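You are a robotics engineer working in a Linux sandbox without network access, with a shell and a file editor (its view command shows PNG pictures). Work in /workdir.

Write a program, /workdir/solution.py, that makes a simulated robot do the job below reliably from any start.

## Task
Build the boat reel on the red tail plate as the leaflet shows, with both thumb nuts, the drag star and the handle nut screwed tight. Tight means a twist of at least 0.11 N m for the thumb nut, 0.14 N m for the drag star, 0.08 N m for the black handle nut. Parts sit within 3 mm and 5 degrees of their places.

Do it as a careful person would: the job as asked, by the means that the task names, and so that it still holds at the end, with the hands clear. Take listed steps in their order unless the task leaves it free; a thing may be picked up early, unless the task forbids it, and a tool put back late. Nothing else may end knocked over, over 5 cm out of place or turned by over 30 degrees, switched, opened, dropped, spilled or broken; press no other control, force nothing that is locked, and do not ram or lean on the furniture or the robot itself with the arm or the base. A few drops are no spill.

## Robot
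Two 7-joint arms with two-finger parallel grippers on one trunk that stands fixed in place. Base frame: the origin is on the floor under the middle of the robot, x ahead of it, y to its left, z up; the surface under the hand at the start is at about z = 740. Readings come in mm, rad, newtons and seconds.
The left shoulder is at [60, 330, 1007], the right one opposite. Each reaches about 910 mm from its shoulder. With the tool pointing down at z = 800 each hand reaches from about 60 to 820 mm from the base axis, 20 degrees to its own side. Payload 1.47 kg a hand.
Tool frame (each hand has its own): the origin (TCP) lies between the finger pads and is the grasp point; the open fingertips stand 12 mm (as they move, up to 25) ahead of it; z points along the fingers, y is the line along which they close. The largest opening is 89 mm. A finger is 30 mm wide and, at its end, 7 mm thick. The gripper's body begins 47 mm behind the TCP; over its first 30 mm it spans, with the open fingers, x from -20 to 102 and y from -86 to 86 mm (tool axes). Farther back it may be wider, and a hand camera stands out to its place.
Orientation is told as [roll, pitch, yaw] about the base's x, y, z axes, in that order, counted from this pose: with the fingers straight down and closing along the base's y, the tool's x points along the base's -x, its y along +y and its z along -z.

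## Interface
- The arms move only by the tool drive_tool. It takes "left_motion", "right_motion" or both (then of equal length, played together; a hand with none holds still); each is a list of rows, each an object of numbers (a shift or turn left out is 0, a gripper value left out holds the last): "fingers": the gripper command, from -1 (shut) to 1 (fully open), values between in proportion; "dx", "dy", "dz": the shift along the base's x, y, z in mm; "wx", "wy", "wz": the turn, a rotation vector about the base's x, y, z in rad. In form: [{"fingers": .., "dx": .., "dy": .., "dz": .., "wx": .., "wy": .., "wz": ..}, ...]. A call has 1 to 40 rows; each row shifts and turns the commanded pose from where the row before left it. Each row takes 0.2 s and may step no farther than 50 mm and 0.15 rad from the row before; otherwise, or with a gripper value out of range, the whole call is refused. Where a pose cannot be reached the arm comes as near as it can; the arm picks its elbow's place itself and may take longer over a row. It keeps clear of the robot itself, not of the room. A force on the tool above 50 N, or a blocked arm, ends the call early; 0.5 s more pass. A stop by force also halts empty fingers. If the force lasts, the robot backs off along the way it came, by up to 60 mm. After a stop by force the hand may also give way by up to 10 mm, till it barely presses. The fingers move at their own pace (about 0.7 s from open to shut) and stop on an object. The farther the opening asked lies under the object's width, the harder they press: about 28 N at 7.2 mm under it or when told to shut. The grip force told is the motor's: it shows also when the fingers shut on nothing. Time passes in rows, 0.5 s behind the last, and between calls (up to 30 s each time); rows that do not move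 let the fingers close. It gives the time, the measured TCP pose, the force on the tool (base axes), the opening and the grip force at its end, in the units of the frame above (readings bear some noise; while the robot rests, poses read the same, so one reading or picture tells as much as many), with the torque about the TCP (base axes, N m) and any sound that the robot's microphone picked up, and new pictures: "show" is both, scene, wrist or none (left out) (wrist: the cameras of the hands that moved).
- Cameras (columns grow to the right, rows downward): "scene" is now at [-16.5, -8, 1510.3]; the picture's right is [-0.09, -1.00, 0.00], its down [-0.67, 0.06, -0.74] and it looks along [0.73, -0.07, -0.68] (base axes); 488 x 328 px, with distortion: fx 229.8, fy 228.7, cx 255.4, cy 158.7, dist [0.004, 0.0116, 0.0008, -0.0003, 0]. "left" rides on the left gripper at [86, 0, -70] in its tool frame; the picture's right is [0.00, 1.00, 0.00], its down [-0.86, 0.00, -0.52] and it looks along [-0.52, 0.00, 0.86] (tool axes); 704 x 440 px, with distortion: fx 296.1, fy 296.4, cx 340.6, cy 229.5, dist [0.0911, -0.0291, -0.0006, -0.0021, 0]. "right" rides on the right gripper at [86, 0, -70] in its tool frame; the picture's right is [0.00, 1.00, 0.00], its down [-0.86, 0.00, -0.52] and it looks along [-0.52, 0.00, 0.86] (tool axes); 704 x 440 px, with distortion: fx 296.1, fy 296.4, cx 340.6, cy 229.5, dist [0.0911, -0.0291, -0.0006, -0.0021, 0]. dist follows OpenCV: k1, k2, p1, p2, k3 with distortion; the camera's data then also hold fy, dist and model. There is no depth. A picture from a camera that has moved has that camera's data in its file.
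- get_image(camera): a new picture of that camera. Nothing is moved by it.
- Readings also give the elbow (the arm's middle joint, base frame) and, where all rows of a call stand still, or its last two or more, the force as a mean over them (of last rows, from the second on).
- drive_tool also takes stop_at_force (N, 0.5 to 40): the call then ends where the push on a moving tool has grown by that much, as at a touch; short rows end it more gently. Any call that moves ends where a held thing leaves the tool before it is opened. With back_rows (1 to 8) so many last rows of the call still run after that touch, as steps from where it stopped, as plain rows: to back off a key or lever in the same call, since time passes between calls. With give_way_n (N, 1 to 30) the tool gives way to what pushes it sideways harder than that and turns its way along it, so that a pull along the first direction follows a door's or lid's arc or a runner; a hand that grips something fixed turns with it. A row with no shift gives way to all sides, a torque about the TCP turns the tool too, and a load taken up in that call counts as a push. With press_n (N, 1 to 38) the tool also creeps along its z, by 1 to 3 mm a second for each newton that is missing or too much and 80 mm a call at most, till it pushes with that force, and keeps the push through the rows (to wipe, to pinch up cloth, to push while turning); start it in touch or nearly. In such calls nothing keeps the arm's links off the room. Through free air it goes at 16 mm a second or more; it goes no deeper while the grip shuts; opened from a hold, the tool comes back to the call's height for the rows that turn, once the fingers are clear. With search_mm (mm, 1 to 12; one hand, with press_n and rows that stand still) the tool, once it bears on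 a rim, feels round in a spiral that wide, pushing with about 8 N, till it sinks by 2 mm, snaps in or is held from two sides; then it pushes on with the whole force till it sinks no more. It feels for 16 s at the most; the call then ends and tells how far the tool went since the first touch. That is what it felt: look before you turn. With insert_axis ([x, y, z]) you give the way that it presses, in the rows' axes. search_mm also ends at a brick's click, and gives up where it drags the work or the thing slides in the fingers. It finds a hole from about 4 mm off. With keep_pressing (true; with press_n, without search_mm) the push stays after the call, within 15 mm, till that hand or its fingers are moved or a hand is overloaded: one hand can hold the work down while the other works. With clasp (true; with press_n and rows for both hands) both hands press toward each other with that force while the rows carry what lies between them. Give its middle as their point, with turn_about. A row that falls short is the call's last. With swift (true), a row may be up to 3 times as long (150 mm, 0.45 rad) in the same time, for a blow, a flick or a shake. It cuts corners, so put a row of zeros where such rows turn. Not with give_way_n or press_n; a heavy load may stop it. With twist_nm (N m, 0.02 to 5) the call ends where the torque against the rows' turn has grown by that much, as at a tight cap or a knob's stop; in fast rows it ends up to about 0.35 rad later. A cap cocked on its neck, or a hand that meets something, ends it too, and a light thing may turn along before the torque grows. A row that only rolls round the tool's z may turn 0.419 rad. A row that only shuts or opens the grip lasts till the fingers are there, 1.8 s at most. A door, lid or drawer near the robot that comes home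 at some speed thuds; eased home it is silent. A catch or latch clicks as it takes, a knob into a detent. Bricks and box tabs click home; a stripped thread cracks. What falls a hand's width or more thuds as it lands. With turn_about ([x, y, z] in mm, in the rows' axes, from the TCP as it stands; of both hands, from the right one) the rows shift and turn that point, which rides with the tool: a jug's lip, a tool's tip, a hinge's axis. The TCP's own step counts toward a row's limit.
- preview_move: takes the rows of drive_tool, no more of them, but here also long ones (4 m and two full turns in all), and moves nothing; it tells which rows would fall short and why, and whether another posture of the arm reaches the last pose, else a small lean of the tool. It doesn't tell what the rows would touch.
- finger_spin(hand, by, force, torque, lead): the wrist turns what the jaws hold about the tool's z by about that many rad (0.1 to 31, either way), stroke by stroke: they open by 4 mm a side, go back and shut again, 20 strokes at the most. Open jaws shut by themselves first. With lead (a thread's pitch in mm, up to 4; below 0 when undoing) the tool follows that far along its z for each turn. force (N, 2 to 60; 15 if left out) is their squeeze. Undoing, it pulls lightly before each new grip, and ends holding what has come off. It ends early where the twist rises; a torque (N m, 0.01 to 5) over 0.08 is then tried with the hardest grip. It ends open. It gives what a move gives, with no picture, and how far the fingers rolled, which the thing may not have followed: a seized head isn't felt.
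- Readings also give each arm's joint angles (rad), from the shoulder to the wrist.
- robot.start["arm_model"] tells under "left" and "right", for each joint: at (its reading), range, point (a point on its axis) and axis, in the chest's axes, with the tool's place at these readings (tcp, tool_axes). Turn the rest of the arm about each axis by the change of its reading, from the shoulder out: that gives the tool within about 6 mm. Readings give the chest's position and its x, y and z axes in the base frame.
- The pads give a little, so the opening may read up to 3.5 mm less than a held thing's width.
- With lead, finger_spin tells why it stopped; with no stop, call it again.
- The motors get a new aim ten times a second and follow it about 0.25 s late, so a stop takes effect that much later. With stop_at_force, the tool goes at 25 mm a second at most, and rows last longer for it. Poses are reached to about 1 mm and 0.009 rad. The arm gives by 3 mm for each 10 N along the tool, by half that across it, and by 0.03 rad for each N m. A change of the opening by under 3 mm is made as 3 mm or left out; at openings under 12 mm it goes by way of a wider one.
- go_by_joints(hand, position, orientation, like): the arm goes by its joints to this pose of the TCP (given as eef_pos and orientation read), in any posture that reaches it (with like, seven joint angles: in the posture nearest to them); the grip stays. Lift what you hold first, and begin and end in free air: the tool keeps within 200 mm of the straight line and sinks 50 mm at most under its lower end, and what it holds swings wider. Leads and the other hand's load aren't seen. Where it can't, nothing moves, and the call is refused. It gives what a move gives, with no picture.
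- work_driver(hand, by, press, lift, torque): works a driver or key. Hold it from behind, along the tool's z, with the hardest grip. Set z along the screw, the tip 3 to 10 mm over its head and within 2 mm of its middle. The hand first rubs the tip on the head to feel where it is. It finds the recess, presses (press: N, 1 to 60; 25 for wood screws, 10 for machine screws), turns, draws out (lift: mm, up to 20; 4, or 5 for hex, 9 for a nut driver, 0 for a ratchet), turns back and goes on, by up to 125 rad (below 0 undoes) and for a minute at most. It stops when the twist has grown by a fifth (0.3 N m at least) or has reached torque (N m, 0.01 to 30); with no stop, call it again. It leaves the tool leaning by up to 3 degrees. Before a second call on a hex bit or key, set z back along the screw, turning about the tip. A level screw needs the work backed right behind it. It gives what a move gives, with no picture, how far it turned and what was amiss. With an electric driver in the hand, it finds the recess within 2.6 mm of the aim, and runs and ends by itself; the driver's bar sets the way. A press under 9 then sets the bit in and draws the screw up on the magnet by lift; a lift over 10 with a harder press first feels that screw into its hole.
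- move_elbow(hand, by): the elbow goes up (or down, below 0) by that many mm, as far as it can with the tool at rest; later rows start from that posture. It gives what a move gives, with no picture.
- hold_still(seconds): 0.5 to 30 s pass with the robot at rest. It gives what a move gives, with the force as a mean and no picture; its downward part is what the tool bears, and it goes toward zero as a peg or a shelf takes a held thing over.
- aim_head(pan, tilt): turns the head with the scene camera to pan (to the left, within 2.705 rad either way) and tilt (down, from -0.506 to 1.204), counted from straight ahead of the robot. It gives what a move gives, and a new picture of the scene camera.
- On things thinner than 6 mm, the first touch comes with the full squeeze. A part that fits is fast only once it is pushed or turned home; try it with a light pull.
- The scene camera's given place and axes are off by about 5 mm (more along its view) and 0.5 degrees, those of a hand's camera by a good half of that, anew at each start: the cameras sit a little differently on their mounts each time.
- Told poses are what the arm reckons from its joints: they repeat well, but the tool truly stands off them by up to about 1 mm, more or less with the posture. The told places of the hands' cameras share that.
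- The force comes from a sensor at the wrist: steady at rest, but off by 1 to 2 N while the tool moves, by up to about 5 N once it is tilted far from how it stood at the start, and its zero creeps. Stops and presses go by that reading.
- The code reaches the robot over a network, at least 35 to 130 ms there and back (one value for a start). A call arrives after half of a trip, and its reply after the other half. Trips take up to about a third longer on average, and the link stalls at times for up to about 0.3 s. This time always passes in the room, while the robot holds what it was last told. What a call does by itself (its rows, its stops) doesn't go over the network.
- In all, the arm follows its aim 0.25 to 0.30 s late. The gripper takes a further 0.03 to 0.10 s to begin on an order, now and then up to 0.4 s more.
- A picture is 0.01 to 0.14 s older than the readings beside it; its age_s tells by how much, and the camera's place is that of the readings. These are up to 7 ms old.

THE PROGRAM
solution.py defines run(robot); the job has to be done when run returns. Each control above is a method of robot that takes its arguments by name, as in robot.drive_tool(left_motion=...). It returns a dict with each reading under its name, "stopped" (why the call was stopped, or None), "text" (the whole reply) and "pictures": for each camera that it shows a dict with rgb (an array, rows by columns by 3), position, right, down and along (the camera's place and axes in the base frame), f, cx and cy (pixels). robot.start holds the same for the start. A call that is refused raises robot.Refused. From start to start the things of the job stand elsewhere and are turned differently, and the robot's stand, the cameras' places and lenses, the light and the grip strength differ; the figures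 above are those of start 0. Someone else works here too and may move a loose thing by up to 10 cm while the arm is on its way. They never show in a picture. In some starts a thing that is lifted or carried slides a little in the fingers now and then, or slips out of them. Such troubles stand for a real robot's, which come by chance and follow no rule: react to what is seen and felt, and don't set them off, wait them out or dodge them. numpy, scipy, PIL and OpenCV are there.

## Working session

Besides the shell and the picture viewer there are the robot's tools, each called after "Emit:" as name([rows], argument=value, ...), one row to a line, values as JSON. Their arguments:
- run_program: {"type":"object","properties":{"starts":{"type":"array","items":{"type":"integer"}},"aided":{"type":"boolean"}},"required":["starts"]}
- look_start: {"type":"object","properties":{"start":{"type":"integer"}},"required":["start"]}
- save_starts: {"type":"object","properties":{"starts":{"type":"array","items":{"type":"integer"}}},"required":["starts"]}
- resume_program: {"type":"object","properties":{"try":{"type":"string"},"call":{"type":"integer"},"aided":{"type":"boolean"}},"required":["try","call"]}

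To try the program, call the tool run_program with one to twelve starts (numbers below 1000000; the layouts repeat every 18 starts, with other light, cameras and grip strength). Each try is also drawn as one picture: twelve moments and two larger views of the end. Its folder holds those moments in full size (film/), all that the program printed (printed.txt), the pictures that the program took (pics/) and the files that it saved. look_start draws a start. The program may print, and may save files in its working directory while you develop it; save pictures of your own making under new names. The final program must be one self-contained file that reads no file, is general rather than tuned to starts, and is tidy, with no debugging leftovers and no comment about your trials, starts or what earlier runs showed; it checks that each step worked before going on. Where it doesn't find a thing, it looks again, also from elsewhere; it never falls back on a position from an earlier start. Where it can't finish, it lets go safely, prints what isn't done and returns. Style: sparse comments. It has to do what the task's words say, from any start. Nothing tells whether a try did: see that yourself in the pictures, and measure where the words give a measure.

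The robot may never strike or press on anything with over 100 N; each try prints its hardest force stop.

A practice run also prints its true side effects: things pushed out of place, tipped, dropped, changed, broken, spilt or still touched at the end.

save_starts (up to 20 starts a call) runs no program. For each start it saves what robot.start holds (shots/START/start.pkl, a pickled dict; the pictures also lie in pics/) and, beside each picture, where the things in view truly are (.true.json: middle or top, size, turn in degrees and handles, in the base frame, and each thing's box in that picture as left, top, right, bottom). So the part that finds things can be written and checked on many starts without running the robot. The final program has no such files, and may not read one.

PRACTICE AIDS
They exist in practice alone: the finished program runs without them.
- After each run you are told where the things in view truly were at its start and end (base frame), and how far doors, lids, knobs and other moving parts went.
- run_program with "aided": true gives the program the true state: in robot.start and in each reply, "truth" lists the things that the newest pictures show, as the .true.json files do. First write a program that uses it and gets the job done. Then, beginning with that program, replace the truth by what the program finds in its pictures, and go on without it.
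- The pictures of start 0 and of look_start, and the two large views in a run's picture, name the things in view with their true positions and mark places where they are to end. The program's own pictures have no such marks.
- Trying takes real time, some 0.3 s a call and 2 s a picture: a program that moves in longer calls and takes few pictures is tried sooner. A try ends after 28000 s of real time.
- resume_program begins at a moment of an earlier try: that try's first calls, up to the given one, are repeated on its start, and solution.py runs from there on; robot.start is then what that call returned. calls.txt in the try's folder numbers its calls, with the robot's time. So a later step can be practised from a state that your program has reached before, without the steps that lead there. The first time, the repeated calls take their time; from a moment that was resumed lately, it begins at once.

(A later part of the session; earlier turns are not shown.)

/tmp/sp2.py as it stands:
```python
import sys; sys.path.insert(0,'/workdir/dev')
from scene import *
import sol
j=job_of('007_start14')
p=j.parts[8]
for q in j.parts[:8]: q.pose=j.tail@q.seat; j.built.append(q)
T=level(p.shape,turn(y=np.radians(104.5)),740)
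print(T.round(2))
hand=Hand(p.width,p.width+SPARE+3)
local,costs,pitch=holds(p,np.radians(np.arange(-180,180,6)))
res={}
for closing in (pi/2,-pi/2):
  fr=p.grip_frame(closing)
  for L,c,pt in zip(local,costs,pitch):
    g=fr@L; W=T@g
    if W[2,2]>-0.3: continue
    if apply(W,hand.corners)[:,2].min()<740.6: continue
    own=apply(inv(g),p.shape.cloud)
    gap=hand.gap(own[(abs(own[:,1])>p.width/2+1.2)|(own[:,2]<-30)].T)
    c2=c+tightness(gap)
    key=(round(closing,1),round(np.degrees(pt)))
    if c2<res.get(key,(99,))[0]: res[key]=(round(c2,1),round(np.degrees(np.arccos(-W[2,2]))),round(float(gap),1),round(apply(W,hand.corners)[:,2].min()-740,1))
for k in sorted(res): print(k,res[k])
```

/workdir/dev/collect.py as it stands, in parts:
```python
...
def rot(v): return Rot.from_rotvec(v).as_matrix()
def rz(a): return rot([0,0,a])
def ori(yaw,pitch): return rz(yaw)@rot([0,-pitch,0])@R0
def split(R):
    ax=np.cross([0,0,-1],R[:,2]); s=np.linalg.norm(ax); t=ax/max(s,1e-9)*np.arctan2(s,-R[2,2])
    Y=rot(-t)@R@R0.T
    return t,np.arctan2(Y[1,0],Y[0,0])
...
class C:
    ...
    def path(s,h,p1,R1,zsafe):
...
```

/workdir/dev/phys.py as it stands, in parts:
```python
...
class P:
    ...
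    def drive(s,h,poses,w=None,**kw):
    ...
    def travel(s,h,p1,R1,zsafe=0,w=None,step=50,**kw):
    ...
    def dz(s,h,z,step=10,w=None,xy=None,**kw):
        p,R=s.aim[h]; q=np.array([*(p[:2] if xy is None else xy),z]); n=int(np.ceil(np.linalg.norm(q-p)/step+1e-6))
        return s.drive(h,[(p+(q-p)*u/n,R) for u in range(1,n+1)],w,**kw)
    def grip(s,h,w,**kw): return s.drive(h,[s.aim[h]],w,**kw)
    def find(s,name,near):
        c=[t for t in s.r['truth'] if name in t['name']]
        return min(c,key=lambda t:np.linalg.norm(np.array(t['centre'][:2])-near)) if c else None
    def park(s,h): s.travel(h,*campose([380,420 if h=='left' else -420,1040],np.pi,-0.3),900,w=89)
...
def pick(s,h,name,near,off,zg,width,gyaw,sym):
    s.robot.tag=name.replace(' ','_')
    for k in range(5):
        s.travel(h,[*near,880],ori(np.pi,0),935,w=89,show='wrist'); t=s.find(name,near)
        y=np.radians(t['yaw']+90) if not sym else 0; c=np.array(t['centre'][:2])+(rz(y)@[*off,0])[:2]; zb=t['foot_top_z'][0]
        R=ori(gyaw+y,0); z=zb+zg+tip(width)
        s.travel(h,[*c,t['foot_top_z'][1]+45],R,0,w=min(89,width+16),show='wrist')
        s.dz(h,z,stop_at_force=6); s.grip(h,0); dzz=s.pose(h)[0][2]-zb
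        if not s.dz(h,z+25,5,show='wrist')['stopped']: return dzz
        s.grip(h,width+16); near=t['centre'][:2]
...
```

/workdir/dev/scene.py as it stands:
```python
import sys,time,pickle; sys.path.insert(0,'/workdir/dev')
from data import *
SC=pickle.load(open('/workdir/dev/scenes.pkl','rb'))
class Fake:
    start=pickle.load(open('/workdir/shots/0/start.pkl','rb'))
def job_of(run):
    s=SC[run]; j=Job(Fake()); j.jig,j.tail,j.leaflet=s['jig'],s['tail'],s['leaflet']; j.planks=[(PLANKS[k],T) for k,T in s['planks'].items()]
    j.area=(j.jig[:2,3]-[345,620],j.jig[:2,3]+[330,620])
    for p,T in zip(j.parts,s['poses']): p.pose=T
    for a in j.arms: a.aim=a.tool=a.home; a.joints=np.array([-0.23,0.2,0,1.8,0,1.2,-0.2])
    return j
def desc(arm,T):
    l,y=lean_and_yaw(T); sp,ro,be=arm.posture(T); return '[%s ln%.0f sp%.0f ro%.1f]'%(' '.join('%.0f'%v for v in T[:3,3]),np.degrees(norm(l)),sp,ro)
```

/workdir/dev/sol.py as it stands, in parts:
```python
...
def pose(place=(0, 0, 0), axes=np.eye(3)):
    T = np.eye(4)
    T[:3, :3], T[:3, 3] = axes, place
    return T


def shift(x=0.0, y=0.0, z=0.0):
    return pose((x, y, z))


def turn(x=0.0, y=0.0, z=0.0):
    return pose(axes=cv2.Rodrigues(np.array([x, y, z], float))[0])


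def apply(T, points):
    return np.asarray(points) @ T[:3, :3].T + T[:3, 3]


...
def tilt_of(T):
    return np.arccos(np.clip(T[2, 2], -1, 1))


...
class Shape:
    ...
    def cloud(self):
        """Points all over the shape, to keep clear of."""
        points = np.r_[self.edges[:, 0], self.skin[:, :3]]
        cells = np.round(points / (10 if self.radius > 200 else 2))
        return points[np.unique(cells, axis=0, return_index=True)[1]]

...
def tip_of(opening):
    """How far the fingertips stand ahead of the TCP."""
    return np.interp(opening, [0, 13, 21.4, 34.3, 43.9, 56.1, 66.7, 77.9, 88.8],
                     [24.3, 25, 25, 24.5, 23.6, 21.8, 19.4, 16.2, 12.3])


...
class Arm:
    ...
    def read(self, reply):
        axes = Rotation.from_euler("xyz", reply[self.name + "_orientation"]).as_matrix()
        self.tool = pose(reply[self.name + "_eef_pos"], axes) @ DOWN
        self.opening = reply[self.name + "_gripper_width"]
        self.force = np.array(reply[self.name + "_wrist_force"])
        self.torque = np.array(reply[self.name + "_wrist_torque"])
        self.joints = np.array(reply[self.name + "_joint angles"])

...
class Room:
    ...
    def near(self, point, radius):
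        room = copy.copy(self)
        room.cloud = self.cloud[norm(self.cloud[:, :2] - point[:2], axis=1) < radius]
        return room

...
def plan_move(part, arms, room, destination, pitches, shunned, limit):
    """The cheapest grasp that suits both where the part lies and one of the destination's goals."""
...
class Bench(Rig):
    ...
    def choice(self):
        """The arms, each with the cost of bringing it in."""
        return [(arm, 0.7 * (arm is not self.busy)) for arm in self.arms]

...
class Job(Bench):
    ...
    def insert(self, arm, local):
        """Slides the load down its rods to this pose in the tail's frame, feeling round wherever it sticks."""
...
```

```bash
cd /workdir; sed -i 's/^T=level.*/T=turn(y=np.radians(104.5)); T=shift(z=740-apply(T,p.shape.cloud)[:,2].min())@T/' /tmp/sp2.py; python3 /tmp/sp2.py | sed 's/np.float64//g'
```

```text
[[ -0.25   0.     0.97   0.  ]
 [  0.     1.     0.     0.  ]
 [ -0.97   0.    -0.25 752.09]
 [  0.     0.     0.     1.  ]]
(-1.6, 90) ((1.9), 15, 1.0, (0.9))
(-1.6, 96) ((0.7), 9, 2.2, (1.8))
(-1.6, 102) ((0.5), 3, 3.3, (2.8))
(-1.6, 108) ((1.0), 4, 4.0, (1.9))
(-1.6, 114) ((1.2), 10, 3.2, (3.2))
(-1.6, 120) ((1.9), 15, 3.5, (1.1))
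(-1.6, 126) ((2.6), 22, 3.1, (2.5))
(-1.6, 132) ((3.8), 28, 1.0, (1.1))
(1.6, -132) ((3.8), 28, 1.0, (1.1))
(1.6, -126) ((2.6), 22, 3.1, (2.5))
(1.6, -120) ((1.9), 16, 3.5, (1.1))
(1.6, -114) ((1.2), 10, 3.2, (3.2))
(1.6, -108) ((1.0), 3, 4.0, (1.9))
(1.6, -102) ((0.5), 3, 3.3, (2.8))
(1.6, -96) ((0.7), 9, 2.2, (1.8))
(1.6, -90) ((1.9), 15, 1.0, (0.9))
(1.6, -54) ((4.1), 51, 1.0, (0.8))
(1.6, -42) ((3.1), 62, 3.1, (2.6))
```

```bash
cd /workdir; cat > /tmp/sp3.py <<'E'
import sys; sys.path.insert(0,'/workdir/dev')
from scene import *
import sol
j=job_of('007_start14')
p=j.parts[8]
for q in j.parts[:8]: q.pose=j.tail@q.seat; j.built.append(q)
T=turn(y=np.radians(104.5)); T=shift(z=740-apply(T,p.shape.cloud)[:,2].min())@T
print(j.jig[:3,3],[P[:2,3] for _,P in j.planks],[(q.name,q.pose[:2,3].round()) for q in j.parts[9:]])
def show(P):
    print(P and (P.arm.name,P.parks,'c%.1f'%P.cost,desc(P.arm,P.start@P.grasp),desc(P.arm,P.goal@P.grasp),'goal z%.0f t%.0f'%(P.goal[2,3],np.degrees(tilt_of(P.goal))),'tip',apply(P.grasp,(0,0,tip_of(p.width))).round(1)))
p.pose=shift(482,-323,0)@turn(z=np.radians(170))@T
room=j.room(p)
for settles in (30,):
  p.settles=settles
  for x in (400,450,500):
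    for y in (-300,-200,-100,0,100,200,300):
        spot=np.array([x,y,740.]); 
        g=norm(room.cloud[:,:2]-spot[:2],axis=1).min()
        t=time.time()
        P=plan_move(p,j.choice(),room,partial(to_table,p,spot,room.near(spot,330)),np.radians(np.arange(-180,180,6)),[],35)
        print(x,y,round(g),'%.1fs'%(time.time()-t),end=' '); show(P)
E
python3 /tmp/sp3.py
```

```text
[589.18 -49.09 739.89] [array([608.83, 196.4 ]), array([ 608.84, -293.41])] [('side cover', array([ 653., -216.])), ('thumb nut', array([ 479., -108.])), ('thumb nut', array([ 752., -293.])), ('drag star', array([726., -36.])), ('crank', array([ 654., -393.])), ('handle nut', array([ 542., -450.]))]
400 -300 109 0.7s ('left', False, 'c8.7', '[453 -318 768 ln62 sp590 ro1.9]', '[380 -300 771 ln32 sp586 ro-1.6]', 'goal z743 t10', 'tip', array([-6. ,  0. ,  5.5]))
400 -200 109 0.7s ('left', False, 'c8.3', '[453 -318 768 ln62 sp590 ro1.9]', '[419 -192 771 ln32 sp600 ro1.1]', 'goal z743 t10', 'tip', array([-6. ,  0. ,  5.5]))
400 -100 71 0.7s ('left', False, 'c8.1', '[453 -318 768 ln62 sp590 ro1.9]', '[392 -119 771 ln32 sp566 ro-0.7]', 'goal z743 t10', 'tip', array([-6. ,  0. ,  5.5]))
400 0 120 0.7s ('left', False, 'c8.1', '[453 -318 768 ln62 sp590 ro1.9]', '[414 -14 771 ln32 sp560 ro-0.0]', 'goal z743 t10', 'tip', array([-6. ,  0. ,  5.5]))
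400 100 109 0.7s ('left', False, 'c8.1', '[453 -318 768 ln62 sp590 ro1.9]', '[414 86 771 ln32 sp495 ro-0.1]', 'goal z743 t10', 'tip', array([-6. ,  0. ,  5.5]))
400 200 109 0.7s ('left', False, 'c8.1', '[453 -318 768 ln62 sp590 ro1.9]', '[419 192 771 ln32 sp451 ro-0.0]', 'goal z743 t10', 'tip', array([-6. ,  0. ,  5.5]))
400 300 109 0.7s ('left', False, 'c8.1', '[453 -318 768 ln62 sp590 ro1.9]', '[419 308 771 ln32 sp415 ro0.3]', 'goal z743 t10', 'tip', array([-6. ,  0. ,  5.5]))
450 -300 59 0.7s ('left', False, 'c8.9', '[453 -318 768 ln62 sp590 ro1.9]', '[458 -281 771 ln32 sp594 ro1.7]', 'goal z743 t10', 'tip', array([-6. ,  0. ,  5.5]))
450 -200 59 0.7s ('left', False, 'c8.4', '[453 -318 768 ln62 sp590 ro1.9]', '[431 -208 771 ln32 sp567 ro-1.3]', 'goal z743 t10', 'tip', array([-6. ,  0. ,  5.5]))
450 -100 22 0.7s ('left', False, 'c8.1', '[453 -318 768 ln62 sp590 ro1.9]', '[442 -119 771 ln32 sp589 ro-0.8]', 'goal z743 t10', 'tip', array([-6. ,  0. ,  5.5]))
450 0 70 0.7s ('left', False, 'c8.1', '[453 -318 768 ln62 sp590 ro1.9]', '[458 -19 771 ln32 sp583 ro-0.3]', 'goal z743 t10', 'tip', array([-6. ,  0. ,  5.5]))
450 100 59 0.7s ('left', False, 'c8.1', '[453 -318 768 ln62 sp590 ro1.9]', '[469 92 771 ln32 sp538 ro0.1]', 'goal z743 t10', 'tip', array([-6. ,  0. ,  5.5]))
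450 200 59 0.7s ('left', False, 'c8.1', '[453 -318 768 ln62 sp590 ro1.9]', '[469 192 771 ln32 sp497 ro-0.0]', 'goal z743 t10', 'tip', array([-6. ,  0. ,  5.5]))
450 300 59 0.7s ('left', False, 'c8.1', '[453 -318 768 ln62 sp590 ro1.9]', '[469 292 771 ln32 sp472 ro-0.2]', 'goal z743 t10', 'tip', array([-6. ,  0. ,  5.5]))
500 -300 9 0.7s ('left', False, 'c9.8', '[453 -318 768 ln62 sp590 ro1.9]', '[480 -300 771 ln32 sp621 ro-1.8]', 'goal z743 t10', 'tip', array([-6. ,  0. ,  5.5]))
500 -200 9 0.7s ('left', False, 'c8.4', '[453 -318 768 ln62 sp590 ro1.9]', '[481 -208 771 ln32 sp587 ro-1.4]', 'goal z743 t10', 'tip', array([-6. ,  0. ,  5.5]))
500 -100 13 0.8s ('left', False, 'c9.0', '[453 -318 768 ln62 sp590 ro1.9]', '[500 -113 778 ln12 sp587 ro-0.7]', 'goal z746 t30', 'tip', array([-6. ,  0. ,  5.5]))
500 0 20 0.7s ('left', False, 'c8.2', '[453 -318 768 ln62 sp590 ro1.9]', '[486 -14 771 ln32 sp481 ro-1.1]', 'goal z743 t10', 'tip', array([-6. ,  0. ,  5.5]))
500 100 9 0.7s ('right', False, 'c14.8', '[462 -320 768 ln4 sp342 ro-0.2]', '[495 100 773 ln18 sp595 ro-0.7]', 'goal z752 t90', 'tip', array([ 3.,  0., 23.]))
500 200 9 0.7s ('right', False, 'c17.9', '[459 -319 771 ln4 sp339 ro-0.2]', '[502 200 779 ln30 sp550 ro1.8]', 'goal z752 t78', 'tip', array([ 0. ,  0. , 25.5]))
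500 300 9 0.7s ('right', False, 'c19.1', '[464 -320 771 ln10 sp370 ro-0.2]', '[498 300 777 ln36 sp624 ro1.8]', 'goal z752 t78', 'tip', array([ 0.,  0., 23.]))
```

```bash
cd /workdir; cat dev/ed.py; sed -n 1,208p src/a_geometry.py | grep -n "class Shape" -A45 | head -90; cat dev/build.py; cat dev/mkself.py
```

```text
import glob
def sub(key,a,b):
    f=glob.glob('/workdir/src/%s_*.py'%key)[0]; s=open(f).read(); assert s.count(a)==1,(f,s.count(a),a); open(f,'w').write(s.replace(a,b))
135:class Shape:
136-    """A union of prisms, with samples of its edges (point, direction, two face normals) and of its skin."""
137-
138-    def __init__(self, *prisms):
139-        self.prisms = prisms
140-        self.normals = np.concatenate([p.normals for p in prisms]).astype(np.float32)
141-        self.limits = np.concatenate([p.limits for p in prisms]).astype(np.float32)
142-        self.firsts = np.cumsum([0] + [len(p.limits) for p in prisms[:-1]])
143-        self.colours = np.array([p.colour for p in prisms])
144-        self.corners = np.concatenate([p.corners for p in prisms if p.colour != HOLE])
145-        self.centre = (self.corners.min(0) + self.corners.max(0)) / 2
146-        self.radius = norm(self.corners - self.centre, axis=1).max()
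147-        edges, skin, owners = [], [], []
148-        for i, p in enumerate(prisms):
149-            e, s = p.edges, p.skin
150-            across = 0.2 * (e[:, 2] - e[:, 3])
151-            for q in prisms:
152-                if q is not p:
153-                    buried = q.holds(e[:, 0] + 0.02 * (e[:, 2] + e[:, 3]))
154-                    if q.colour == p.colour:
155-                        buried |= q.holds(e[:, 0] + across) | q.holds(e[:, 0] - across)
156-                    e, across = e[~buried], across[~buried]
157-                    s = s[~q.holds(s[:, :3] + (0.02 if prisms.index(q) > i else -0.02) * s[:, 3:6])]
158-            edges.append(e)
159-            owners.append(np.full(len(e), i))
160-            skin.append(np.c_[s, np.full(len(s), p.colour)])
161-        mix = np.random.default_rng(0).permutation
162-        order = mix(sum(map(len, edges)))
163-        self.edges, self.owners = np.concatenate(edges)[order], np.concatenate(owners)[order]
164-        self.skin = mix(np.concatenate(skin))
165-        self.mouths = []
166-        for p in prisms:
167-            low, high = p.corners.min(0), p.corners.max(0)
168-            for z, side in [(low[2], -1), (high[2], 1)] * (p.colour == HOLE):
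169-                middle = np.r_[(low + high)[:2] / 2, z]
170-                if not any(q.holds(middle[None])[0] for q in prisms if q is not p):
171-                    self.mouths.append((middle, (high - low)[0] / 2, side))
172-
173-    @cached_property
174-    def cloud(self):
175-        """Points all over the shape, to keep clear of."""
176-        points = np.r_[self.edges[:, 0], self.skin[:, :3]]
177-        cells = np.round(points / (10 if self.radius > 200 else 2))
178-        return points[np.unique(cells, axis=0, return_index=True)[1]]
179-
180-    @cached_property
import glob
def build(path='/workdir/dev/sol.py'):
    s='\n'.join(open(f).read() for f in sorted(glob.glob('/workdir/src/*.py')))
    open(path,'w').write(s); return s
if __name__=='__main__': build()
"""Writes a self-contained solution.py with the logging wrapper embedded."""
import sys; sys.path.insert(0,'/workdir/dev')
from build import build
sol=build(); rec=open('/workdir/dev/rec.py').read(); wrap=open('/workdir/dev/wrap.py').read().replace("sys.path.insert(0,'/workdir/dev')\n","")
rec=rec[:rec.index('def stream')]
a=wrap.index('    if ckpt:\n'); b=wrap.index('    try: sol.run(R)'); wrap=wrap[:a]+wrap[b:]
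open('/workdir/solution.py','w').write(f'''import os, sys, types
for k in ('OMP_NUM_THREADS','OPENBLAS_NUM_THREADS'): os.environ[k]='1'
def load(name, source):
    sys.modules[name] = module = types.ModuleType(name)
    exec(compile(source, name, 'exec'), module.__dict__)
    return module
load('sol', {sol!r})
load('rec', {rec!r})
wrap = load('wrap', {wrap!r})
def run(robot): wrap.main(robot,{sys.argv[1] if sys.argv[1:] else ''})
''')
```

```bash
cd /workdir; cat runs/021_start28/exp.txt | cut -c1-110 | awk 'NR>28' | sed 's/\[//g; s/\]//g' | awk '{printf "%s %s %s %s %s %s %s %s | ", $1,$2,$3,$4,$5,$8,$(NF-1),$NF; if(NR%3==0) print ""}' | head -70; cat /tmp/ti.py; python3 /tmp/ti.py 022 "thumb nut" | cut -c1-220 | head -70
```

```text
regrip h191.6 z862.2 n-1443 836.0, F w17.9 g28 | run h88.3 z862.3 n-1547 835.0, F w17.9 g28 | regrip h191.7 z862.3 n-1546 835.0, F w17.9 g28 | 
run h88.4 z862.1 n-1649 835.0, F w17.9 g27 | regrip h191.3 z862.3 n-1649 835.0, F w17.9 g28 | run h88.3 z862.2 n-1752 835.0, F w17.9 g28 | 
regrip h191.5 z862.4 n-1752 835.0, F w17.9 g28 | run h88.4 z862.0 n-1855 835.0, F w17.9 g27 | regrip h191.4 z863.1 n-1855 835.0, F w17.6 g29 | 
run h88.5 z862.6 n-1958 834.0, F w17.6 g28 | regrip h191.4 z861.4 n-1959 834.0, F w17.9 g28 | run h88.0 z861.2 n-2062 834.0, F w17.9 g28 | 
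regrip h191.3 z860.9 n-2062 834.0, F w17.6 g28 | run h103.7 z861.0 n-2144 834.0, F (right hand): | regrip h94.0 z861.7 n-2144 834.0, F w17.9 g28 | 
A ccw h101.9 z861.7 n-2137 M-0.03 w17.9 g28 | A ccw h109.7 z861.7 n-2129 M0.00 w17.9 g28 | A ccw h118.0 z861.8 n-2120 M-0.02 w17.9 g28 | 
A ccw h126.0 z861.7 n-2112 M-0.01 w17.9 g28 | A ccw h134.1 z861.7 n-2104 M-0.01 w17.9 g28 | A ccw h141.9 z861.7 n-2096 M-0.01 w17.9 g28 | 
A ccw h150.0 z861.7 n-2088 M0.00 w17.9 g28 | A ccw h158.2 z861.7 n-2080 M-0.01 w17.9 g28 | A ccw h165.9 z861.8 n-2073 M-0.01 w17.9 g28 | 
A ccw h173.8 z861.8 n-2065 M-0.01 w17.9 g28 | A ccw h182.0 z861.8 n-2056 M0.00 w17.9 g27 | A ccw h190.1 z861.8 n-2048 M0.00 w17.9 g28 | 
regrip h191.6 z861.5 n-2048 834.0, F w17.9 g28 | B cw h186.1 z861.4 n-2054 M0.02 w17.9 g28 | B cw h180.2 z861.4 n-2060 M0.02 w17.9 g28 | 
B cw h174.6 z861.4 n-2065 M0.01 w17.9 g28 | B cw h169.0 z861.4 n-2071 M0.01 w17.9 g27 | B cw h163.0 z861.4 n-2077 M0.03 w17.9 g28 | 
B cw h157.5 z861.4 n-2082 M0.01 w17.9 g28 | B cw h151.6 z861.3 n-2088 M0.02 w17.9 g28 | B cw h146.0 z861.3 n-2094 M0.01 w17.9 g28 | 
B cw h140.1 z861.4 n-2100 M0.03 w17.9 g28 | B cw h134.6 z861.4 n-2105 M0.01 w17.9 g28 | B cw h128.7 z861.4 n-2111 M0.01 w17.9 g28 | 
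B cw h123.2 z861.4 n-2117 M0.01 w17.9 g28 | B cw h117.5 z861.4 n-2122 M0.02 w17.9 g28 | B cw h111.6 z861.4 n-2128 M0.01 w17.9 g28 | 
B cw h105.7 z861.4 n-2134 M0.03 w17.9 g27 | B cw h100.3 z861.3 n-2140 M0.05 w17.9 g28 | B cw h94.3 z861.3 n-2146 M0.07 w17.9 g28 | 
B cw h88.7 z861.3 n-2151 M0.11 w17.9 g28 | regrip h191.7 z861.1 n-2151 834.0, F w17.6 g28 | B cw h186.0 z861.1 n-2151 M0.13 w17.6 g28 | 
B cw h180.5 z861.1 n-2155 M0.14 w17.9 g28 | B cw h174.8 z861.1 n-2156 M0.12 w17.9 g28 | B cw h168.8 z861.0 n-2156 M0.12 w17.9 g28 | 
B cw h163.2 z861.1 n-2156 M0.14 w17.6 g28 | B cw h157.6 z861.2 n-2161 M0.13 w17.6 g28 | B cw h151.8 z861.0 n-2162 M0.17 w17.9 g28 | 
B cw h146.1 z861.1 n-2162 M0.14 w17.9 g28 | B cw h140.3 z861.0 n-2162 M0.09 w17.9 g28 | B cw h134.6 z861.0 n-2162 M0.07 w17.6 g28 | 
B cw h129.2 z861.0 n-2162 M0.15 w17.9 g28 | B cw h123.1 z861.0 n-2162 M0.12 w17.9 g28 | B cw h117.5 z860.8 n-2162 M0.12 w17.9 g28 | 
B cw h111.9 z861.1 n-2162 M0.14 w17.6 g28 | B cw h106.3 z861.1 n-2162 M0.16 w17.9 g28 | B cw h100.4 z861.1 n-2162 M0.14 w17.9 g28 | 
B cw h94.6 z861.1 n-2162 M0.06 w17.9 g28 | B cw h88.8 z861.1 n-2162 M0.08 w17.6 g28 | regrip h191.7 z861.2 n-2160 834.0, F w17.9 g28 | 
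C plain h88.3 z861.1 n-2162 M0.09 w17.6 g28 | regrip h191.3 z861.5 n-2161 834.0, F w17.9 g28 | C plain h88.3 z861.5 n-2162 M0.09 w17.6 g28 | 
regrip h191.7 z861.5 n-2161 834.0, F w17.9 g28 | C plain h88.7 z861.2 n-2162 M0.05 w17.6 g28 | regrip h94.0 z861.0 n-2161 834.0, F w17.9 g28 | 
D ccw h95.5 z861.4 n-2160 M-0.11 w17.9 g28 | D ccw h97.4 z861.2 n-2158 M-0.13 w17.9 g28 | D ccw h98.8 z861.2 n-2157 M-0.13 w17.9 g28 | 
D ccw h100.7 z861.4 n-2155 M-0.14 w17.9 g27 | D ccw h102.6 z861.5 n-2154 M-0.12 w17.9 g28 | D ccw h104.0 z861.4 n-2153 M-0.13 w17.9 g27 | 
D ccw h105.9 z861.5 n-2151 M-0.11 w17.9 g28 | D ccw h107.8 z861.5 n-2149 M-0.11 w17.9 g27 | D ccw h113.5 z861.4 n-2143 M-0.06 w17.9 g28 | 
D ccw h118.9 z861.4 n-2138 M-0.03 w17.9 g28 | D ccw h124.8 z861.2 n-2132 M0.00 w17.9 g28 | D ccw h130.8 z861.1 n-2126 M0.01 w17.9 g28 | 
D ccw h136.3 z861.2 n-2120 M-0.01 w17.9 g28 | D ccw h141.9 z861.1 n-2115 M0.00 w17.9 g28 | D ccw h147.9 z861.1 n-2109 M0.01 w17.9 g28 | 
D ccw h153.5 z861.0 n-2103 M0.01 w17.9 g28 | D ccw h159.3 z860.9 n-2097 M0.00 w17.9 g28 | D ccw h165.1 z860.9 n-2091 M0.00 w17.9 g28 | 
D ccw h170.6 z860.9 n-2086 M0.00 w17.9 g27 | D ccw h176.5 z861.2 n-2080 M-0.01 w17.9 g27 | D ccw h182.1 z861.1 n-2074 M0.00 w17.9 g28 | 
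D ccw h188.0 z860.9 n-2068 M-0.01 w17.9 g28 | D ccw h193.5 z860.8 n-2063 M0.00 w17.9 g28 | regrip h94.2 z861.4 n-2063 835.0, F w17.6 g28 | 
D ccw h105.5 z861.3 n-2052 M0.00 w17.6 g28 | D ccw h117.2 z861.1 n-2040 M0.00 w17.6 g27 | D ccw h128.4 z861.3 n-2029 M0.01 w17.6 g28 | 
D ccw h140.2 z861.3 n-2017 M-0.01 w17.6 g28 | D ccw h151.5 z861.4 n-2006 M0.01 w17.6 g27 | D ccw h162.8 z861.5 n-1995 M-0.01 w17.6 g28 | 
D ccw h174.1 z861.4 n-1984 M0.00 w17.6 g28 | D ccw h185.8 z861.0 n-1972 M-0.01 w17.6 g28 | import sys,glob,re
for d in sorted(glob.glob('runs/%s*'%sys.argv[1])):
    part=None; out=[]; M=None; L=open(d+'/log.txt').read().split('\n'); print(d)
    for i,l in enumerate(L):
        if l.startswith('# FIT'): part=' '.join(l.split()[2:-2])
        if part!=sys.argv[2]: continue
        if l.startswith('# STROKES'): print('  ',l[10:])
        m=re.search(r'\[[-\d.]+ [-\d.]+ ([\d.]+)\|.*F\[([-\d. ]+)\] M\[[-\d.]+ [-\d.]+ ([-\d.]+)\] w([\d.]+) g(\d+)',l)
        if m and not l.startswith('#'):
            if m.group(5)=='0': idle=m.group(3)
            M=m
        if l.startswith('# stroke') and '/0.08' in l: out.append('%d'%round(100*float(M.group(3))))
        if l.startswith('# TIGHTEN'): print('    z%s g%s idle%s'%(M.group(1),M.group(5),idle),' '.join(out),'=>',l.split()[-1]); out=[]
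runs/022_start54
   ('left', '60 deg', '[726 50 863 ln8 sp638 ro1.1]')
    z863.4 g28 idle0.00 3 4 4 4 4 7 8 9 7 8 6 5 6 => 0.090
    z862.3 g28 idle-0.03 3 1 4 6 7 5 4 9 9 11 8 4 5 => 0.137
    z862.4 g28 idle-0.03 6 4 3 4 7 8 7 7 8 9 11 9 7 => 0.140
   ('left', '120 deg', '[649 49 861 ln0 sp585 ro1.0]')
    z861.4 g28 idle0.01 6 5 10 9 9 7 9 11 11 15 12 9 6 5 8 12 9 9 9 10 11 => 0.141
runs/022_start55
   ('right', '120 deg', '[631 -46 862 ln0 sp570 ro1.1]')
    z862.0 g28 idle0.01 6 6 5 6 7 6 8 8 10 10 10 11 10 9 9 13 12 12 12 11 9 7 8 => 0.121
    z861.7 g28 idle0.01 12 9 6 8 9 8 9 11 9 12 10 10 11 7 8 9 11 9 8 => 0.111
    z861.9 g27 idle0.01 12 14 14 11 9 7 8 10 10 10 7 7 11 10 10 10 6 9 10 => 0.129
   ('right', '120 deg', '[551 -51 862 ln0 sp499 ro0.0]')
    z862.0 g27 idle0.00 5 4 5 4 6 5 5 7 6 6 9 5 7 8 7 6 7 11 12 8 8 6 6 => 0.121
    z861.9 g28 idle0.01 9 9 7 7 12 7 10 11 11 13 10 9 7 4 7 9 8 8 7 => 0.119
    z862.2 g28 idle0.01 10 14 12 7 5 7 13 8 7 9 9 11 9 9 9 7 9 7 10 => 0.129
runs/022_start56
   ('right', '120 deg', '[680 3 862 ln0 sp636 ro1.1]')
    z862.0 g28 idle0.02 6 5 6 9 8 8 8 9 10 10 10 14 12 16 12 9 8 9 10 10 9 10 => 0.139
    z862.3 g28 idle0.01 10 11 11 12 13 11 11 11 7 11 10 12 10 10 11 13 12 11 9 => 0.117
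    z862.0 g28 idle0.01 10 10 10 10 10 10 12 19 10 11 8 10 11 11 14 10 12 12 12 => 0.173
   ('right', '120 deg', '[600 1 862 ln0 sp567 ro-0.0]')
    z862.4 g28 idle0.02 4 5 5 5 5 7 6 => 0.051
    z862.1 g28 idle0.02 6 6 6 7 7 8 11 9 9 10 10 11 12 15 9 5 8 7 15 12 12 9 9 11 => 0.129
    z861.8 g28 idle0.01 8 11 10 9 11 13 11 11 11 8 11 12 11 11 9 12 13 12 14 => 0.132
    z862.1 g28 idle0.01 8 10 10 12 12 9 12 18 16 13 6 10 12 11 11 11 12 12 13 => 0.176
runs/022_start57
   ('right', '83 deg', '[726 -2 862 ln12 sp635 ro0.8]')
    z862.1 g28 idle0.02 7 8 9 9 7 8 9 10 11 11 11 15 13 14 11 12 8 8 => 0.135
    z862.4 g28 idle0.05 9 10 8 11 11 11 6 9 9 10 10 9 9 9 10 11 11 10 => 0.066
    z862.3 g28 idle0.03 10 12 9 12 10 13 13 12 10 8 9 9 11 10 10 9 10 => 0.102
   ('right', '120 deg', '[648 -1 860 ln0 sp606 ro0.0]')
    z860.2 g28 idle0.03 6 6 6 6 6 6 8 => 0.049
    z860.4 g28 idle0.03 9 8 9 8 9 10 10 11 11 10 11 7 9 11 10 10 11 13 14 => 0.109
    z859.6 g28 idle0.02 12 9 10 8 9 9 10 9 11 15 13 13 10 7 8 10 11 9 11 => 0.129
    z859.9 g28 idle0.03 13 10 8 10 2 5 11 14 10 12 11 15 15 11 9 8 9 10 10 => 0.114
runs/022_start58
   ('right', '120 deg', '[681 2 861 ln0 sp636 ro1.1]')
    z861.4 g28 idle0.00 5 5 6 5 7 8 8 8 11 8 9 9 7 7 4 5 5 7 6 6 10 => 0.108
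    z860.7 g28 idle0.00 6 8 11 13 9 6 5 6 9 7 7 7 8 9 8 9 5 4 6 => 0.121
    z860.6 g28 idle0.00 7 8 6 9 9 8 6 5 5 5 7 7 6 7 8 9 7 7 3 => 0.087
   ('right', '120 deg', '[600 -1 861 ln0 sp566 ro-0.0]')
    z861.3 g28 idle-0.01 2 3 3 3 4 3 3 => 0.051
    z860.9 g28 idle-0.01 3 6 5 5 5 4 5 5 6 5 5 8 5 3 4 1 6 3 6 6 => 0.088
    z861.5 g27 idle-0.01 7 5 6 10 6 4 3 3 4 6 6 6 2 8 9 5 8 0 5 => 0.110
    z860.8 g29 idle-0.01 7 7 8 6 7 10 5 5 3 5 4 5 6 4 7 8 7 5 3 => 0.111
runs/022_start59
   ('right', '120 deg', '[629 -46 861 ln0 sp569 ro1.1]')
    z861.2 g21 idle0.00 4 5 5 5 5 5 5 => 0.049
    z861.5 g21 idle0.00 7 4 3 6 4 5 5 5 7 9 7 7 7 5 4 4 6 5 5 => 0.089
    z861.9 g21 idle-0.01 6 7 7 6 6 2 5 7 7 5 5 6 10 7 6 5 4 6 7 => 0.109
    z861.3 g22 idle0.00 6 6 10 7 8 6 6 5 7 9 7 7 6 8 8 7 5 2 6 => 0.092
    z861.2 g20 idle0.00 6 7 6 6 8 7 7 6 3 6 8 7 7 7 6 8 9 6 6 => 0.090
    z861.3 g21 idle-0.02 5 8 6 5 5 7 7 8 6 5 6 6 7 7 6 7 8 9 7 => 0.109
    z861.3 g21 idle0.00 4 4 9 7 8 7 8 12 9 8 8 4 6 8 8 7 7 8 8 9 7 => 0.119
   ('right', '120 deg', '[549 -50 861 ln0 sp498 ro0.0]')
    z862.1 g21 idle0.00 1 2 3 3 4 5 7 8 7 5 6 7 8 8 9 6 7 6 1 6 5 7 7 7 7 => 0.082
    z861.9 g21 idle0.00 5 6 6 5 5 5 7 7 5 4 6 5 7 8 5 6 7 8 6 6 => 0.078
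    z861.4 g21 idle0.00 4 3 6 5 6 5 5 6 5 7 5 5 5 7 5 5 3 9 6 6 5 => 0.087
    z861.3 g21 idle-0.01 5 4 2 5 8 5 4 6 8 8 10 4 1 5 7 7 7 5 10 => 0.109
    z861.5 g21 idle-0.01 5 7 5 2 5 5 7 4 6 10 7 5 7 1 5 6 6 4 5 => 0.101
    z861.5 g20 idle-0.01 7 6 5 5 5 5 3 4 2 3 5 8 4 2 -1 2 4 5 4 => 0.084
runs/022_start61
   ('right', '120 deg', '[680 -97 862 ln0 sp595 ro1.2]')
    z862.6 g28 idle0.00 4 6 5 5 6 6 6 10 7 8 10 10 9 7 7 5 7 8 7 7 => 0.099
    z861.8 g28 idle0.00 10 6 9 11 9 8 3 7 8 7 7 8 7 9 13 8 7 5 5 => 0.127
    z861.3 g27 idle0.00 6 7 8 9 13 9 8 6 6 6 8 7 9 7 8 10 9 8 8 => 0.122
   ('right', '120 deg', '[600 -100 862 ln0 sp522 ro0.1]')
    z861.9 g28 idle0.01 6 3 4 6 6 6 9 4 9 5 10 12 7 7 5 6 4 5 6 6 8 8 5 8 11 => 0.101
    z861.7 g28 idle0.00 7 6 6 8 8 9 8 7 5 4 4 5 5 6 6 13 9 7 8 => 0.123
```

```bash
cd /workdir; awk '/^== start/{n=$3} (n==5||n==9||n==16) && /thumb nut|tail|jig/{print n,$0}' alltrue.txt | cut -c1-120; grep -h SURVEY runs/022_start59/log.txt runs/022_start63/log.txt | cut -c1-80; grep -h -m3 "thumb nut \[" runs/022_start59/log.txt runs/022_start63/log.txt; cat dev/rec.py; grep -h -i -B1 -A3 "finger_spin" runs/014*/log.txt | cut -c1-330 | head -40
```

```text
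5     thumb nut          [430, -191, 745] [18, 18, 10] yaw 89.0 tilt 0 [740.0, 750.0] 
5     thumb nut          [669, -469, 745] [18, 18, 10] yaw 21.0 tilt 0 [740.0, 750.0] 
9     thumb nut          [681, -488, 745] [18, 18, 10] yaw 115.0 tilt 0 [740.0, 750.0] 
9     thumb nut          [724, -439, 749] [18, 18, 10] yaw -175.0 tilt 90 [738.0, 759.0] 
16     tail plate         [590, 94, 797] [106, 94, 90] yaw -90.0 tilt 0 [752.0, 842.0] 
16     thumb nut          [469, -94, 745] [18, 18, 10] yaw -172.0 tilt 0 [740.0, 750.0] 
16     thumb nut          [486, 163, 745] [18, 18, 10] yaw -136.0 tilt 0 [740.0, 750.0] 
# SURVEY 24s [589.3 -49.4 752.6] y0.3 2.8 -1.4 -0.1 -5.1 2.3 2.9 -2.5 2.0 -1.4 2
# SURVEY 23s [690.1 -49.8 752.7] y0.0 0.5 0.6 4.7 -5.2 1.1 1.6 -0.2 -1.5 0.4 1.0
#    thumb nut [429.5 -191.3 747.5] t8 y144
#    thumb nut [669.9 -470.3 744.8] t0 y-132
#    thumb nut [723.3 -439.4 751.0] t74 y-178
#    thumb nut [680.8 -488.6 744.8] t0 y-101
"""Dev-only wrapper: logs every call (arguments, reply, pictures) to log.pkl as a stream."""
import pickle, cv2, numpy as np, time
class Rec:
    def __init__(s,robot,n0=0):
        s._r=robot; s.start=robot.start; s.Refused=robot.Refused; s.n=n0; s.tag=''
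        s._f=open('log.pkl','wb'); s._t=open('log.txt','w'); s._keep('start',{},robot.start)
    def note(s,*a): print(*a,file=s._t,flush=True)
    def _keep(s,name,kw,r):
        r=dict(r); r['pictures']={c:{**p,'rgb':cv2.imencode('.png',p['rgb'])[1]} for c,p in r.get('pictures',{}).items()}
        r['call']=(s.n,name,kw); pickle.dump((s.tag,r),s._f); s._f.flush()
        if name=='start' or 't' not in r: return
        hs=[h for h in('left','right') if h+'_motion' in kw or kw.get('hand')==h]
        o={k:v for k,v in kw.items() if 'motion' not in k and k not in('show','hand')}
        x=[l for l in r['text'].split('\n') if l and not l.startswith(('t:','left_','right_','chest','head','left joints','right joints'))]
        f=lambda v,d:' '.join('%.*f'%(d,a) for a in v)
        s.note(s.n,'%.1f'%r['t'],s.tag,'' if name=='drive_tool' else name,o or '',*['%s[%s|%s] F[%s] M[%s] w%.1f g%.0f'%(h[0],f(r[h+'_eef_pos'],1),f(r[h+'_orientation'],3),f(r[h+'_wrist_force'],1),f(r[h+'_wrist_torque'],2),r[h+'_gripper_width'],r[h+'_gripper_force']) for h in hs],x or '')
    def __getattr__(s,name):
        fn=getattr(s._r,name)
        def call(**kw):
            r=fn(**kw); s.n+=1; s._keep(name,kw,r); return r
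        return call
def stream(run,decode=True):
    out=[]
    with open(f'/workdir/runs/{run}/log.pkl','rb') as f:
        while True:
            try: t,r=pickle.load(f)
            except (EOFError,pickle.UnpicklingError): break
            if decode:
                for p in r['pictures'].values(): p['rgb']=cv2.imdecode(p['rgb'],1)
            out.append((t,r))
    return out
178 499.4 nut  {'swift': True} r[551.4 -50.0 862.7|0.001 0.008 2.775] F[-0.4 -0.2 -0.3] M[0.03 -0.06 0.01] w26.9 g0 
179 515.9 nut finger_spin {'by': 1.5, 'torque': 0.16, 'lead': 0.75} r[551.3 -49.8 863.1|-0.004 0.007 2.183] F[-0.4 0.0 -0.4] M[0.00 -0.06 0.01] w28.0 g0 ['fingers rolled: 0.995', 'strokes: 2', 'stopped: the twist at the wrist rose to the torque asked for']
181 525.5 nut finger_spin {'by': 1.5, 'torque': 0.2, 'lead': 0.75} r[550.8 -50.0 863.1|-0.005 0.000 0.688] F[-0.2 0.0 -0.3] M[-0.02 -0.04 0.00] w27.7 g0 ['fingers rolled: 1.501', 'strokes: 2']
183 546.4 nut finger_spin {'by': 1.5, 'torque': 0.3, 'lead': 0.75} r[551.0 -49.3 862.7|-0.007 0.010 1.292] F[-0.3 0.2 -0.3] M[-0.04 -0.04 0.00] w26.9 g0 ['fingers rolled: 1.501', 'strokes: 2']
185 560.1 nut finger_spin {'by': 1.5, 'torque': 0.5, 'lead': 0.75} r[551.7 -50.1 862.8|-0.010 0.005 0.838] F[-0.2 0.4 -0.2] M[-0.07 -0.04 0.01] w28.0 g0 ['fingers rolled: 1.501', 'strokes: 2']
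```

```bash
cd /workdir; cp solution.py dev/self_022.py; cat > solution.py <<'E'
import sys,os; sys.path.insert(0,'/workdir/dev')
import phys
from phys import *
def run(robot):
    n=int(os.getcwd().split('start')[-1].split('/')[0]); s=P(robot); pi=np.pi; h='right'; out=open('exp.txt','w')
    s.park('left'); s.park('right')
    J=np.array({59:(590,-50.),34:(590,100.)}[n]); near={59:[430,-191],34:[469,-94]}[n]
    c=J+[-39,0]
    for attempt in range(3):
        dzz=pick(s,h,'thumb nut',near,(0,0),2,18,pi,1); R=ori(pi,0)
        s.travel(h,[*c,848+dzz],R,900)
        if s.r[h+'_gripper_width']>10: break
        near=s.find('thumb nut',near)['centre'][:2]
    for k in range(20):
        xy=c+0.8*np.sqrt(k)*np.array([np.cos(2.4*k),np.sin(2.4*k)])
        s.dz(h,846+dzz,2,xy=xy); s.dz(h,835+dzz,1,xy=xy,stop_at_force=3.5); t=s.find('thumb nut',c); print('peck',t['foot_top_z'],file=out)
        if t['foot_top_z'][0]<840.5: break
    c=s.pose(h)[0][:2]
    st=dict(cum=0,last=s.find('thumb nut',c)['yaw'],tail=0)
    def track():
        t=s.find('thumb nut',c); st['cum']+=(t['yaw']-st['last']+180)%360-180; st['last']=t['yaw']; tp=s.find('tail',c)
        return st['cum']-((tp['yaw']+90) if tp else 0)
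    def show(tag):
        a=track(); r=s.r; t=s.find('thumb nut',c)
        x=[l for l in r['text'].split('\n') if l and not l.startswith(('t:','left_','right_','chest','head','left joints','right joints'))]
        print(tag,'t%.0f'%r['t'],'h%.1f'%(np.degrees(r[h+'_orientation'][2])%360),'z%.1f'%r[h+'_eef_pos'][2],'n%d'%a,t['foot_top_z'][0],'M%.2f'%r[h+'_wrist_torque'][2],'F',r[h+'_wrist_force'],'w%.1f g%.0f'%(r[h+'_gripper_width'],r[h+'_gripper_force']),[a[:60] for a in x] or '',file=out,flush=True)
        return a
    def back(yaw,z=861.3,off=0,roll=0,shut=True):
        s.grip(h,27); R=ori(yaw,0); R=R@rot([roll,0,0]); p=np.array([*c,z-22])-R@[off,0,22]
        s.travel(h,p,R)
        if shut: s.grip(h,0); track()
    show('start')
    turn(s,h,c,1.4,0.14,0.75); show('first')
    for k in range(16):
        back(pi+2.2,863 if k<5 else 862)
        r=turn(s,h,c,3.0,0.28 if k<11 else 0.1,0.75,twist_nm=0.07,swift=True); a=show('run')
        if r['stopped']: break
    def loosen():
        for k in range(3):
            back(pi-0.6); a=track()
            if a>ref: return
            turn(s,h,c,-np.radians(min(ref-a+6,90)),0.14); a=show('  loosen')
            if a>ref: return
    back(pi-0.6); turn(s,h,c,-0.7,0.14); ref=show('loose')-15
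    def step():
        p,R=s.aim[h]; C=np.array([*c,0]); path=[(C+rz(-u)@(p-C),rz(-u)@R) for u in (0.04,0.08,0.08)]; s.drive(h,path)
    for k in range(2):
        back(pi+1.2)
        for i in range(20): step(); show('M0')
    back(pi-0.6)
    for i in range(14): turn(s,h,c,-0.035,0.05); show('rev')
    def trial(tag,count,act,**kw):
        loosen()
        for k in range(count): back(pi+1.2,**kw); act(k); show(tag)
        s.grip(h,27); show(tag+' open')
    trial('M1 slow',2,lambda k:turn(s,h,c,1.8,0.05))
    trial('M2 0.14',3,lambda k:turn(s,h,c,2.0,0.14))
    trial('M3 0.4',4,lambda k:turn(s,h,c,2.0,0.4,swift=True))
    def spin(k):
        s.r=s.robot.finger_spin(hand=h,by=1.5,force=60,torque=(0.13,0.4,0.4)[k],**({'lead':0.75} if k!=1 else {})); s.aim[h]=s.pose(h)
        if 'truth' not in s.r: s.grip(h,27)
    trial('M4 spin',3,spin,shut=False)
    trial('M5 stair',5,lambda k:turn(s,h,c,1.6,0.05,twist_nm=(0.09,0.11,0.13,0.15,0.17)[k]))
    def jerk(k):
        p,R=s.aim[h]; C=np.array([*c,0]); s.drive(h,[(C+rz(-u)@(p-C),rz(-u)@R) for u in np.repeat(np.arange(1,6)*0.4,3)],swift=True)
    trial('M6 jerk',2,jerk)
    trial('M7 shut in turn',3,lambda k:turn(s,h,c,2.0,0.14,w=0),shut=False)
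    trial('M8 roll',2,lambda k:turn(s,h,c,2.0,0.14),roll=0.06)
    trial('M9 deep',2,lambda k:turn(s,h,c,2.0,0.14),z=852)
    trial('M10 low',2,lambda k:turn(s,h,c,2.0,0.14),z=859.5)
    trial('M11 off10',2,lambda k:turn(s,h,c,2.0,0.14),off=10)
    trial('M12 off14',2,lambda k:turn(s,h,c,2.0,0.14),off=14)
    s.grip(h,28)
E
grep -n "def rot\|def rz\|def ori\|def split" -A2 dev/collect.py | head -20; python3 -c "import ast;ast.parse(open('solution.py').read())"
```

```text
4:def rot(v): return Rot.from_rotvec(v).as_matrix()
5:def rz(a): return rot([0,0,a])
6:def ori(yaw,pitch): return rz(yaw)@rot([0,-pitch,0])@R0
7:def split(R):
8-    ax=np.cross([0,0,-1],R[:,2]); s=np.linalg.norm(ax); t=ax/max(s,1e-9)*np.arctan2(s,-R[2,2])
9-    Y=rot(-t)@R@R0.T
```

Emit:
run_program(starts=[59,34], aided=true)

```text
start 59: the program ran to its end; ended at 593 s after 362 calls; force stops 0; side effects: none; picture: runs/023_start59/film.png
truly, at the start (base frame, mm): yellow spool middle [489.0, 335.0, 768.0], turned -134.0 degrees; frame pillar middle [488.0, 144.0, 762.0], turned -88.0 degrees; frame pillar middle [695.0, 87.0, 774.0], turned -76.0 degrees; reel foot middle [479.0, 203.0, 762.0], turned 41.0 degrees; bridge plate middle [656.0, 270.0, 794.0], turned -90.0 degrees; steel pinion middle [691.0, -23.0, 746.0], turned 121.0 degrees; brass main gear middle [744.0, 14.0, 744.0], turned -65.0 degrees; black drag washer middle [542.0, -190.0, 760.0], turned -90.0 degrees; brass spacer middle [599.0, -444.0, 755.0], turned 98.0 degrees; red side cover middle [629.0, -217.0, 767.0], turned 1.0 degrees; crank handle middle [645.0, -395.0, 769.0], turned -90.0 degrees; thumb nut middle [430.0, -191.0, 745.0], turned 89.0 degrees; thumb nut middle [669.0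, -469.0, 745.0], turned 21.0 degrees; drag star middle [704.0, -324.0, 756.0], turned 21.0 degrees; black handle nut middle [498.0, -376.0, 748.0], turned -54.0 degrees; frame board middle [610.0, 195.0, 758.0], turned -90.0 degrees
truly, at the end (base frame, mm): yellow spool middle [489.0, 335.0, 768.0], turned -134.0 degrees; frame pillar middle [488.0, 144.0, 762.0], turned -88.0 degrees; frame pillar middle [695.0, 87.0, 774.0], turned -76.0 degrees; reel foot middle [479.0, 203.0, 762.0], turned 41.0 degrees; bridge plate middle [656.0, 270.0, 794.0], turned -90.0 degrees; brass main gear middle [744.0, 14.0, 744.0], turned -65.0 degrees; black drag washer middle [542.0, -190.0, 760.0], turned -90.0 degrees; red side cover middle [629.0, -217.0, 767.0], turned 1.0 degrees; crank handle middle [645.0, -395.0, 769.0], turned -90.0 degrees; thumb nut middle [551.0, -49.0, 839.0], turned 91.0 degrees; drag star middle [704.0, -324.0, 756.0], turned 21.0 degrees; tail plate middle [590.0, -56.0, 797.0], turned -91.0 degrees; reel jig middle [590.0, -49.0, 751.0], turned -90.0 degrees; frame board middle [610.0, 195.0, 758.0], turned -90.0 degrees; drive board middle [610.0, -295.0, 751.0], turned -90.0 degrees; leaflet middle [903.0, -53.0, 873.0], turned -94.0 degrees

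start 34: the program ran to its end; ended at 623 s after 365 calls; force stops 0; side effects: none; picture: runs/023_start34/film.png
truly, at the start (base frame, mm): yellow spool middle [524.0, 524.0, 761.0], turned -121.0 degrees; frame pillar middle [580.0, 305.0, 774.0], turned 14.0 degrees; frame pillar middle [474.0, 208.0, 762.0], turned 142.0 degrees; reel foot middle [474.0, 318.0, 762.0], turned -89.0 degrees; bridge plate middle [656.0, 420.0, 794.0], turned -90.0 degrees; steel pinion middle [663.0, 235.0, 758.0], turned 155.0 degrees; brass main gear middle [821.0, 361.0, 744.0], turned 89.0 degrees; black drag washer middle [542.0, -40.0, 760.0], turned -90.0 degrees; brass spacer middle [707.0, 145.0, 750.0], turned 178.0 degrees; red side cover middle [671.0, -50.0, 767.0], turned 92.0 degrees; crank handle middle [645.0, -245.0, 769.0], turned -90.0 degrees; thumb nut middle [486.0, 163.0, 745.0], turned -136.0 degrees; thumb nut middle [469.0, -93.0, 745.0], turned -172.0 degrees; drag star middle [718.0, -182.0, 754.0], turned -132.0 degrees; black handle nut middle [497.0, -335.0, 748.0], turned -99.0 degrees; drive board middle [610.0, -145.0, 751.0], turned -90.0 degrees
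truly, at the end (base frame, mm): yellow spool middle [524.0, 524.0, 761.0], turned -121.0 degrees; frame pillar middle [580.0, 305.0, 774.0], turned 14.0 degrees; frame pillar middle [474.0, 208.0, 762.0], turned 142.0 degrees; reel foot middle [474.0, 318.0, 762.0], turned -89.0 degrees; bridge plate middle [656.0, 420.0, 794.0], turned -90.0 degrees; steel pinion middle [663.0, 235.0, 758.0], turned 155.0 degrees; brass main gear middle [821.0, 361.0, 744.0], turned 89.0 degrees; black drag washer middle [542.0, -40.0, 760.0], turned -90.0 degrees; brass spacer middle [707.0, 145.0, 750.0], turned 178.0 degrees; red side cover middle [671.0, -50.0, 767.0], turned 92.0 degrees; crank handle middle [645.0, -245.0, 769.0], turned -90.0 degrees; thumb nut middle [486.0, 163.0, 745.0], turned -136.0 degrees; thumb nut middle [551.0, 101.0, 839.0], turned -172.0 degrees; drag star middle [718.0, -182.0, 754.0], turned -132.0 degrees; tail plate middle [590.0, 94.0, 797.0], turned -91.0 degrees; reel jig middle [590.0, 101.0, 751.0], turned -90.0 degrees
```

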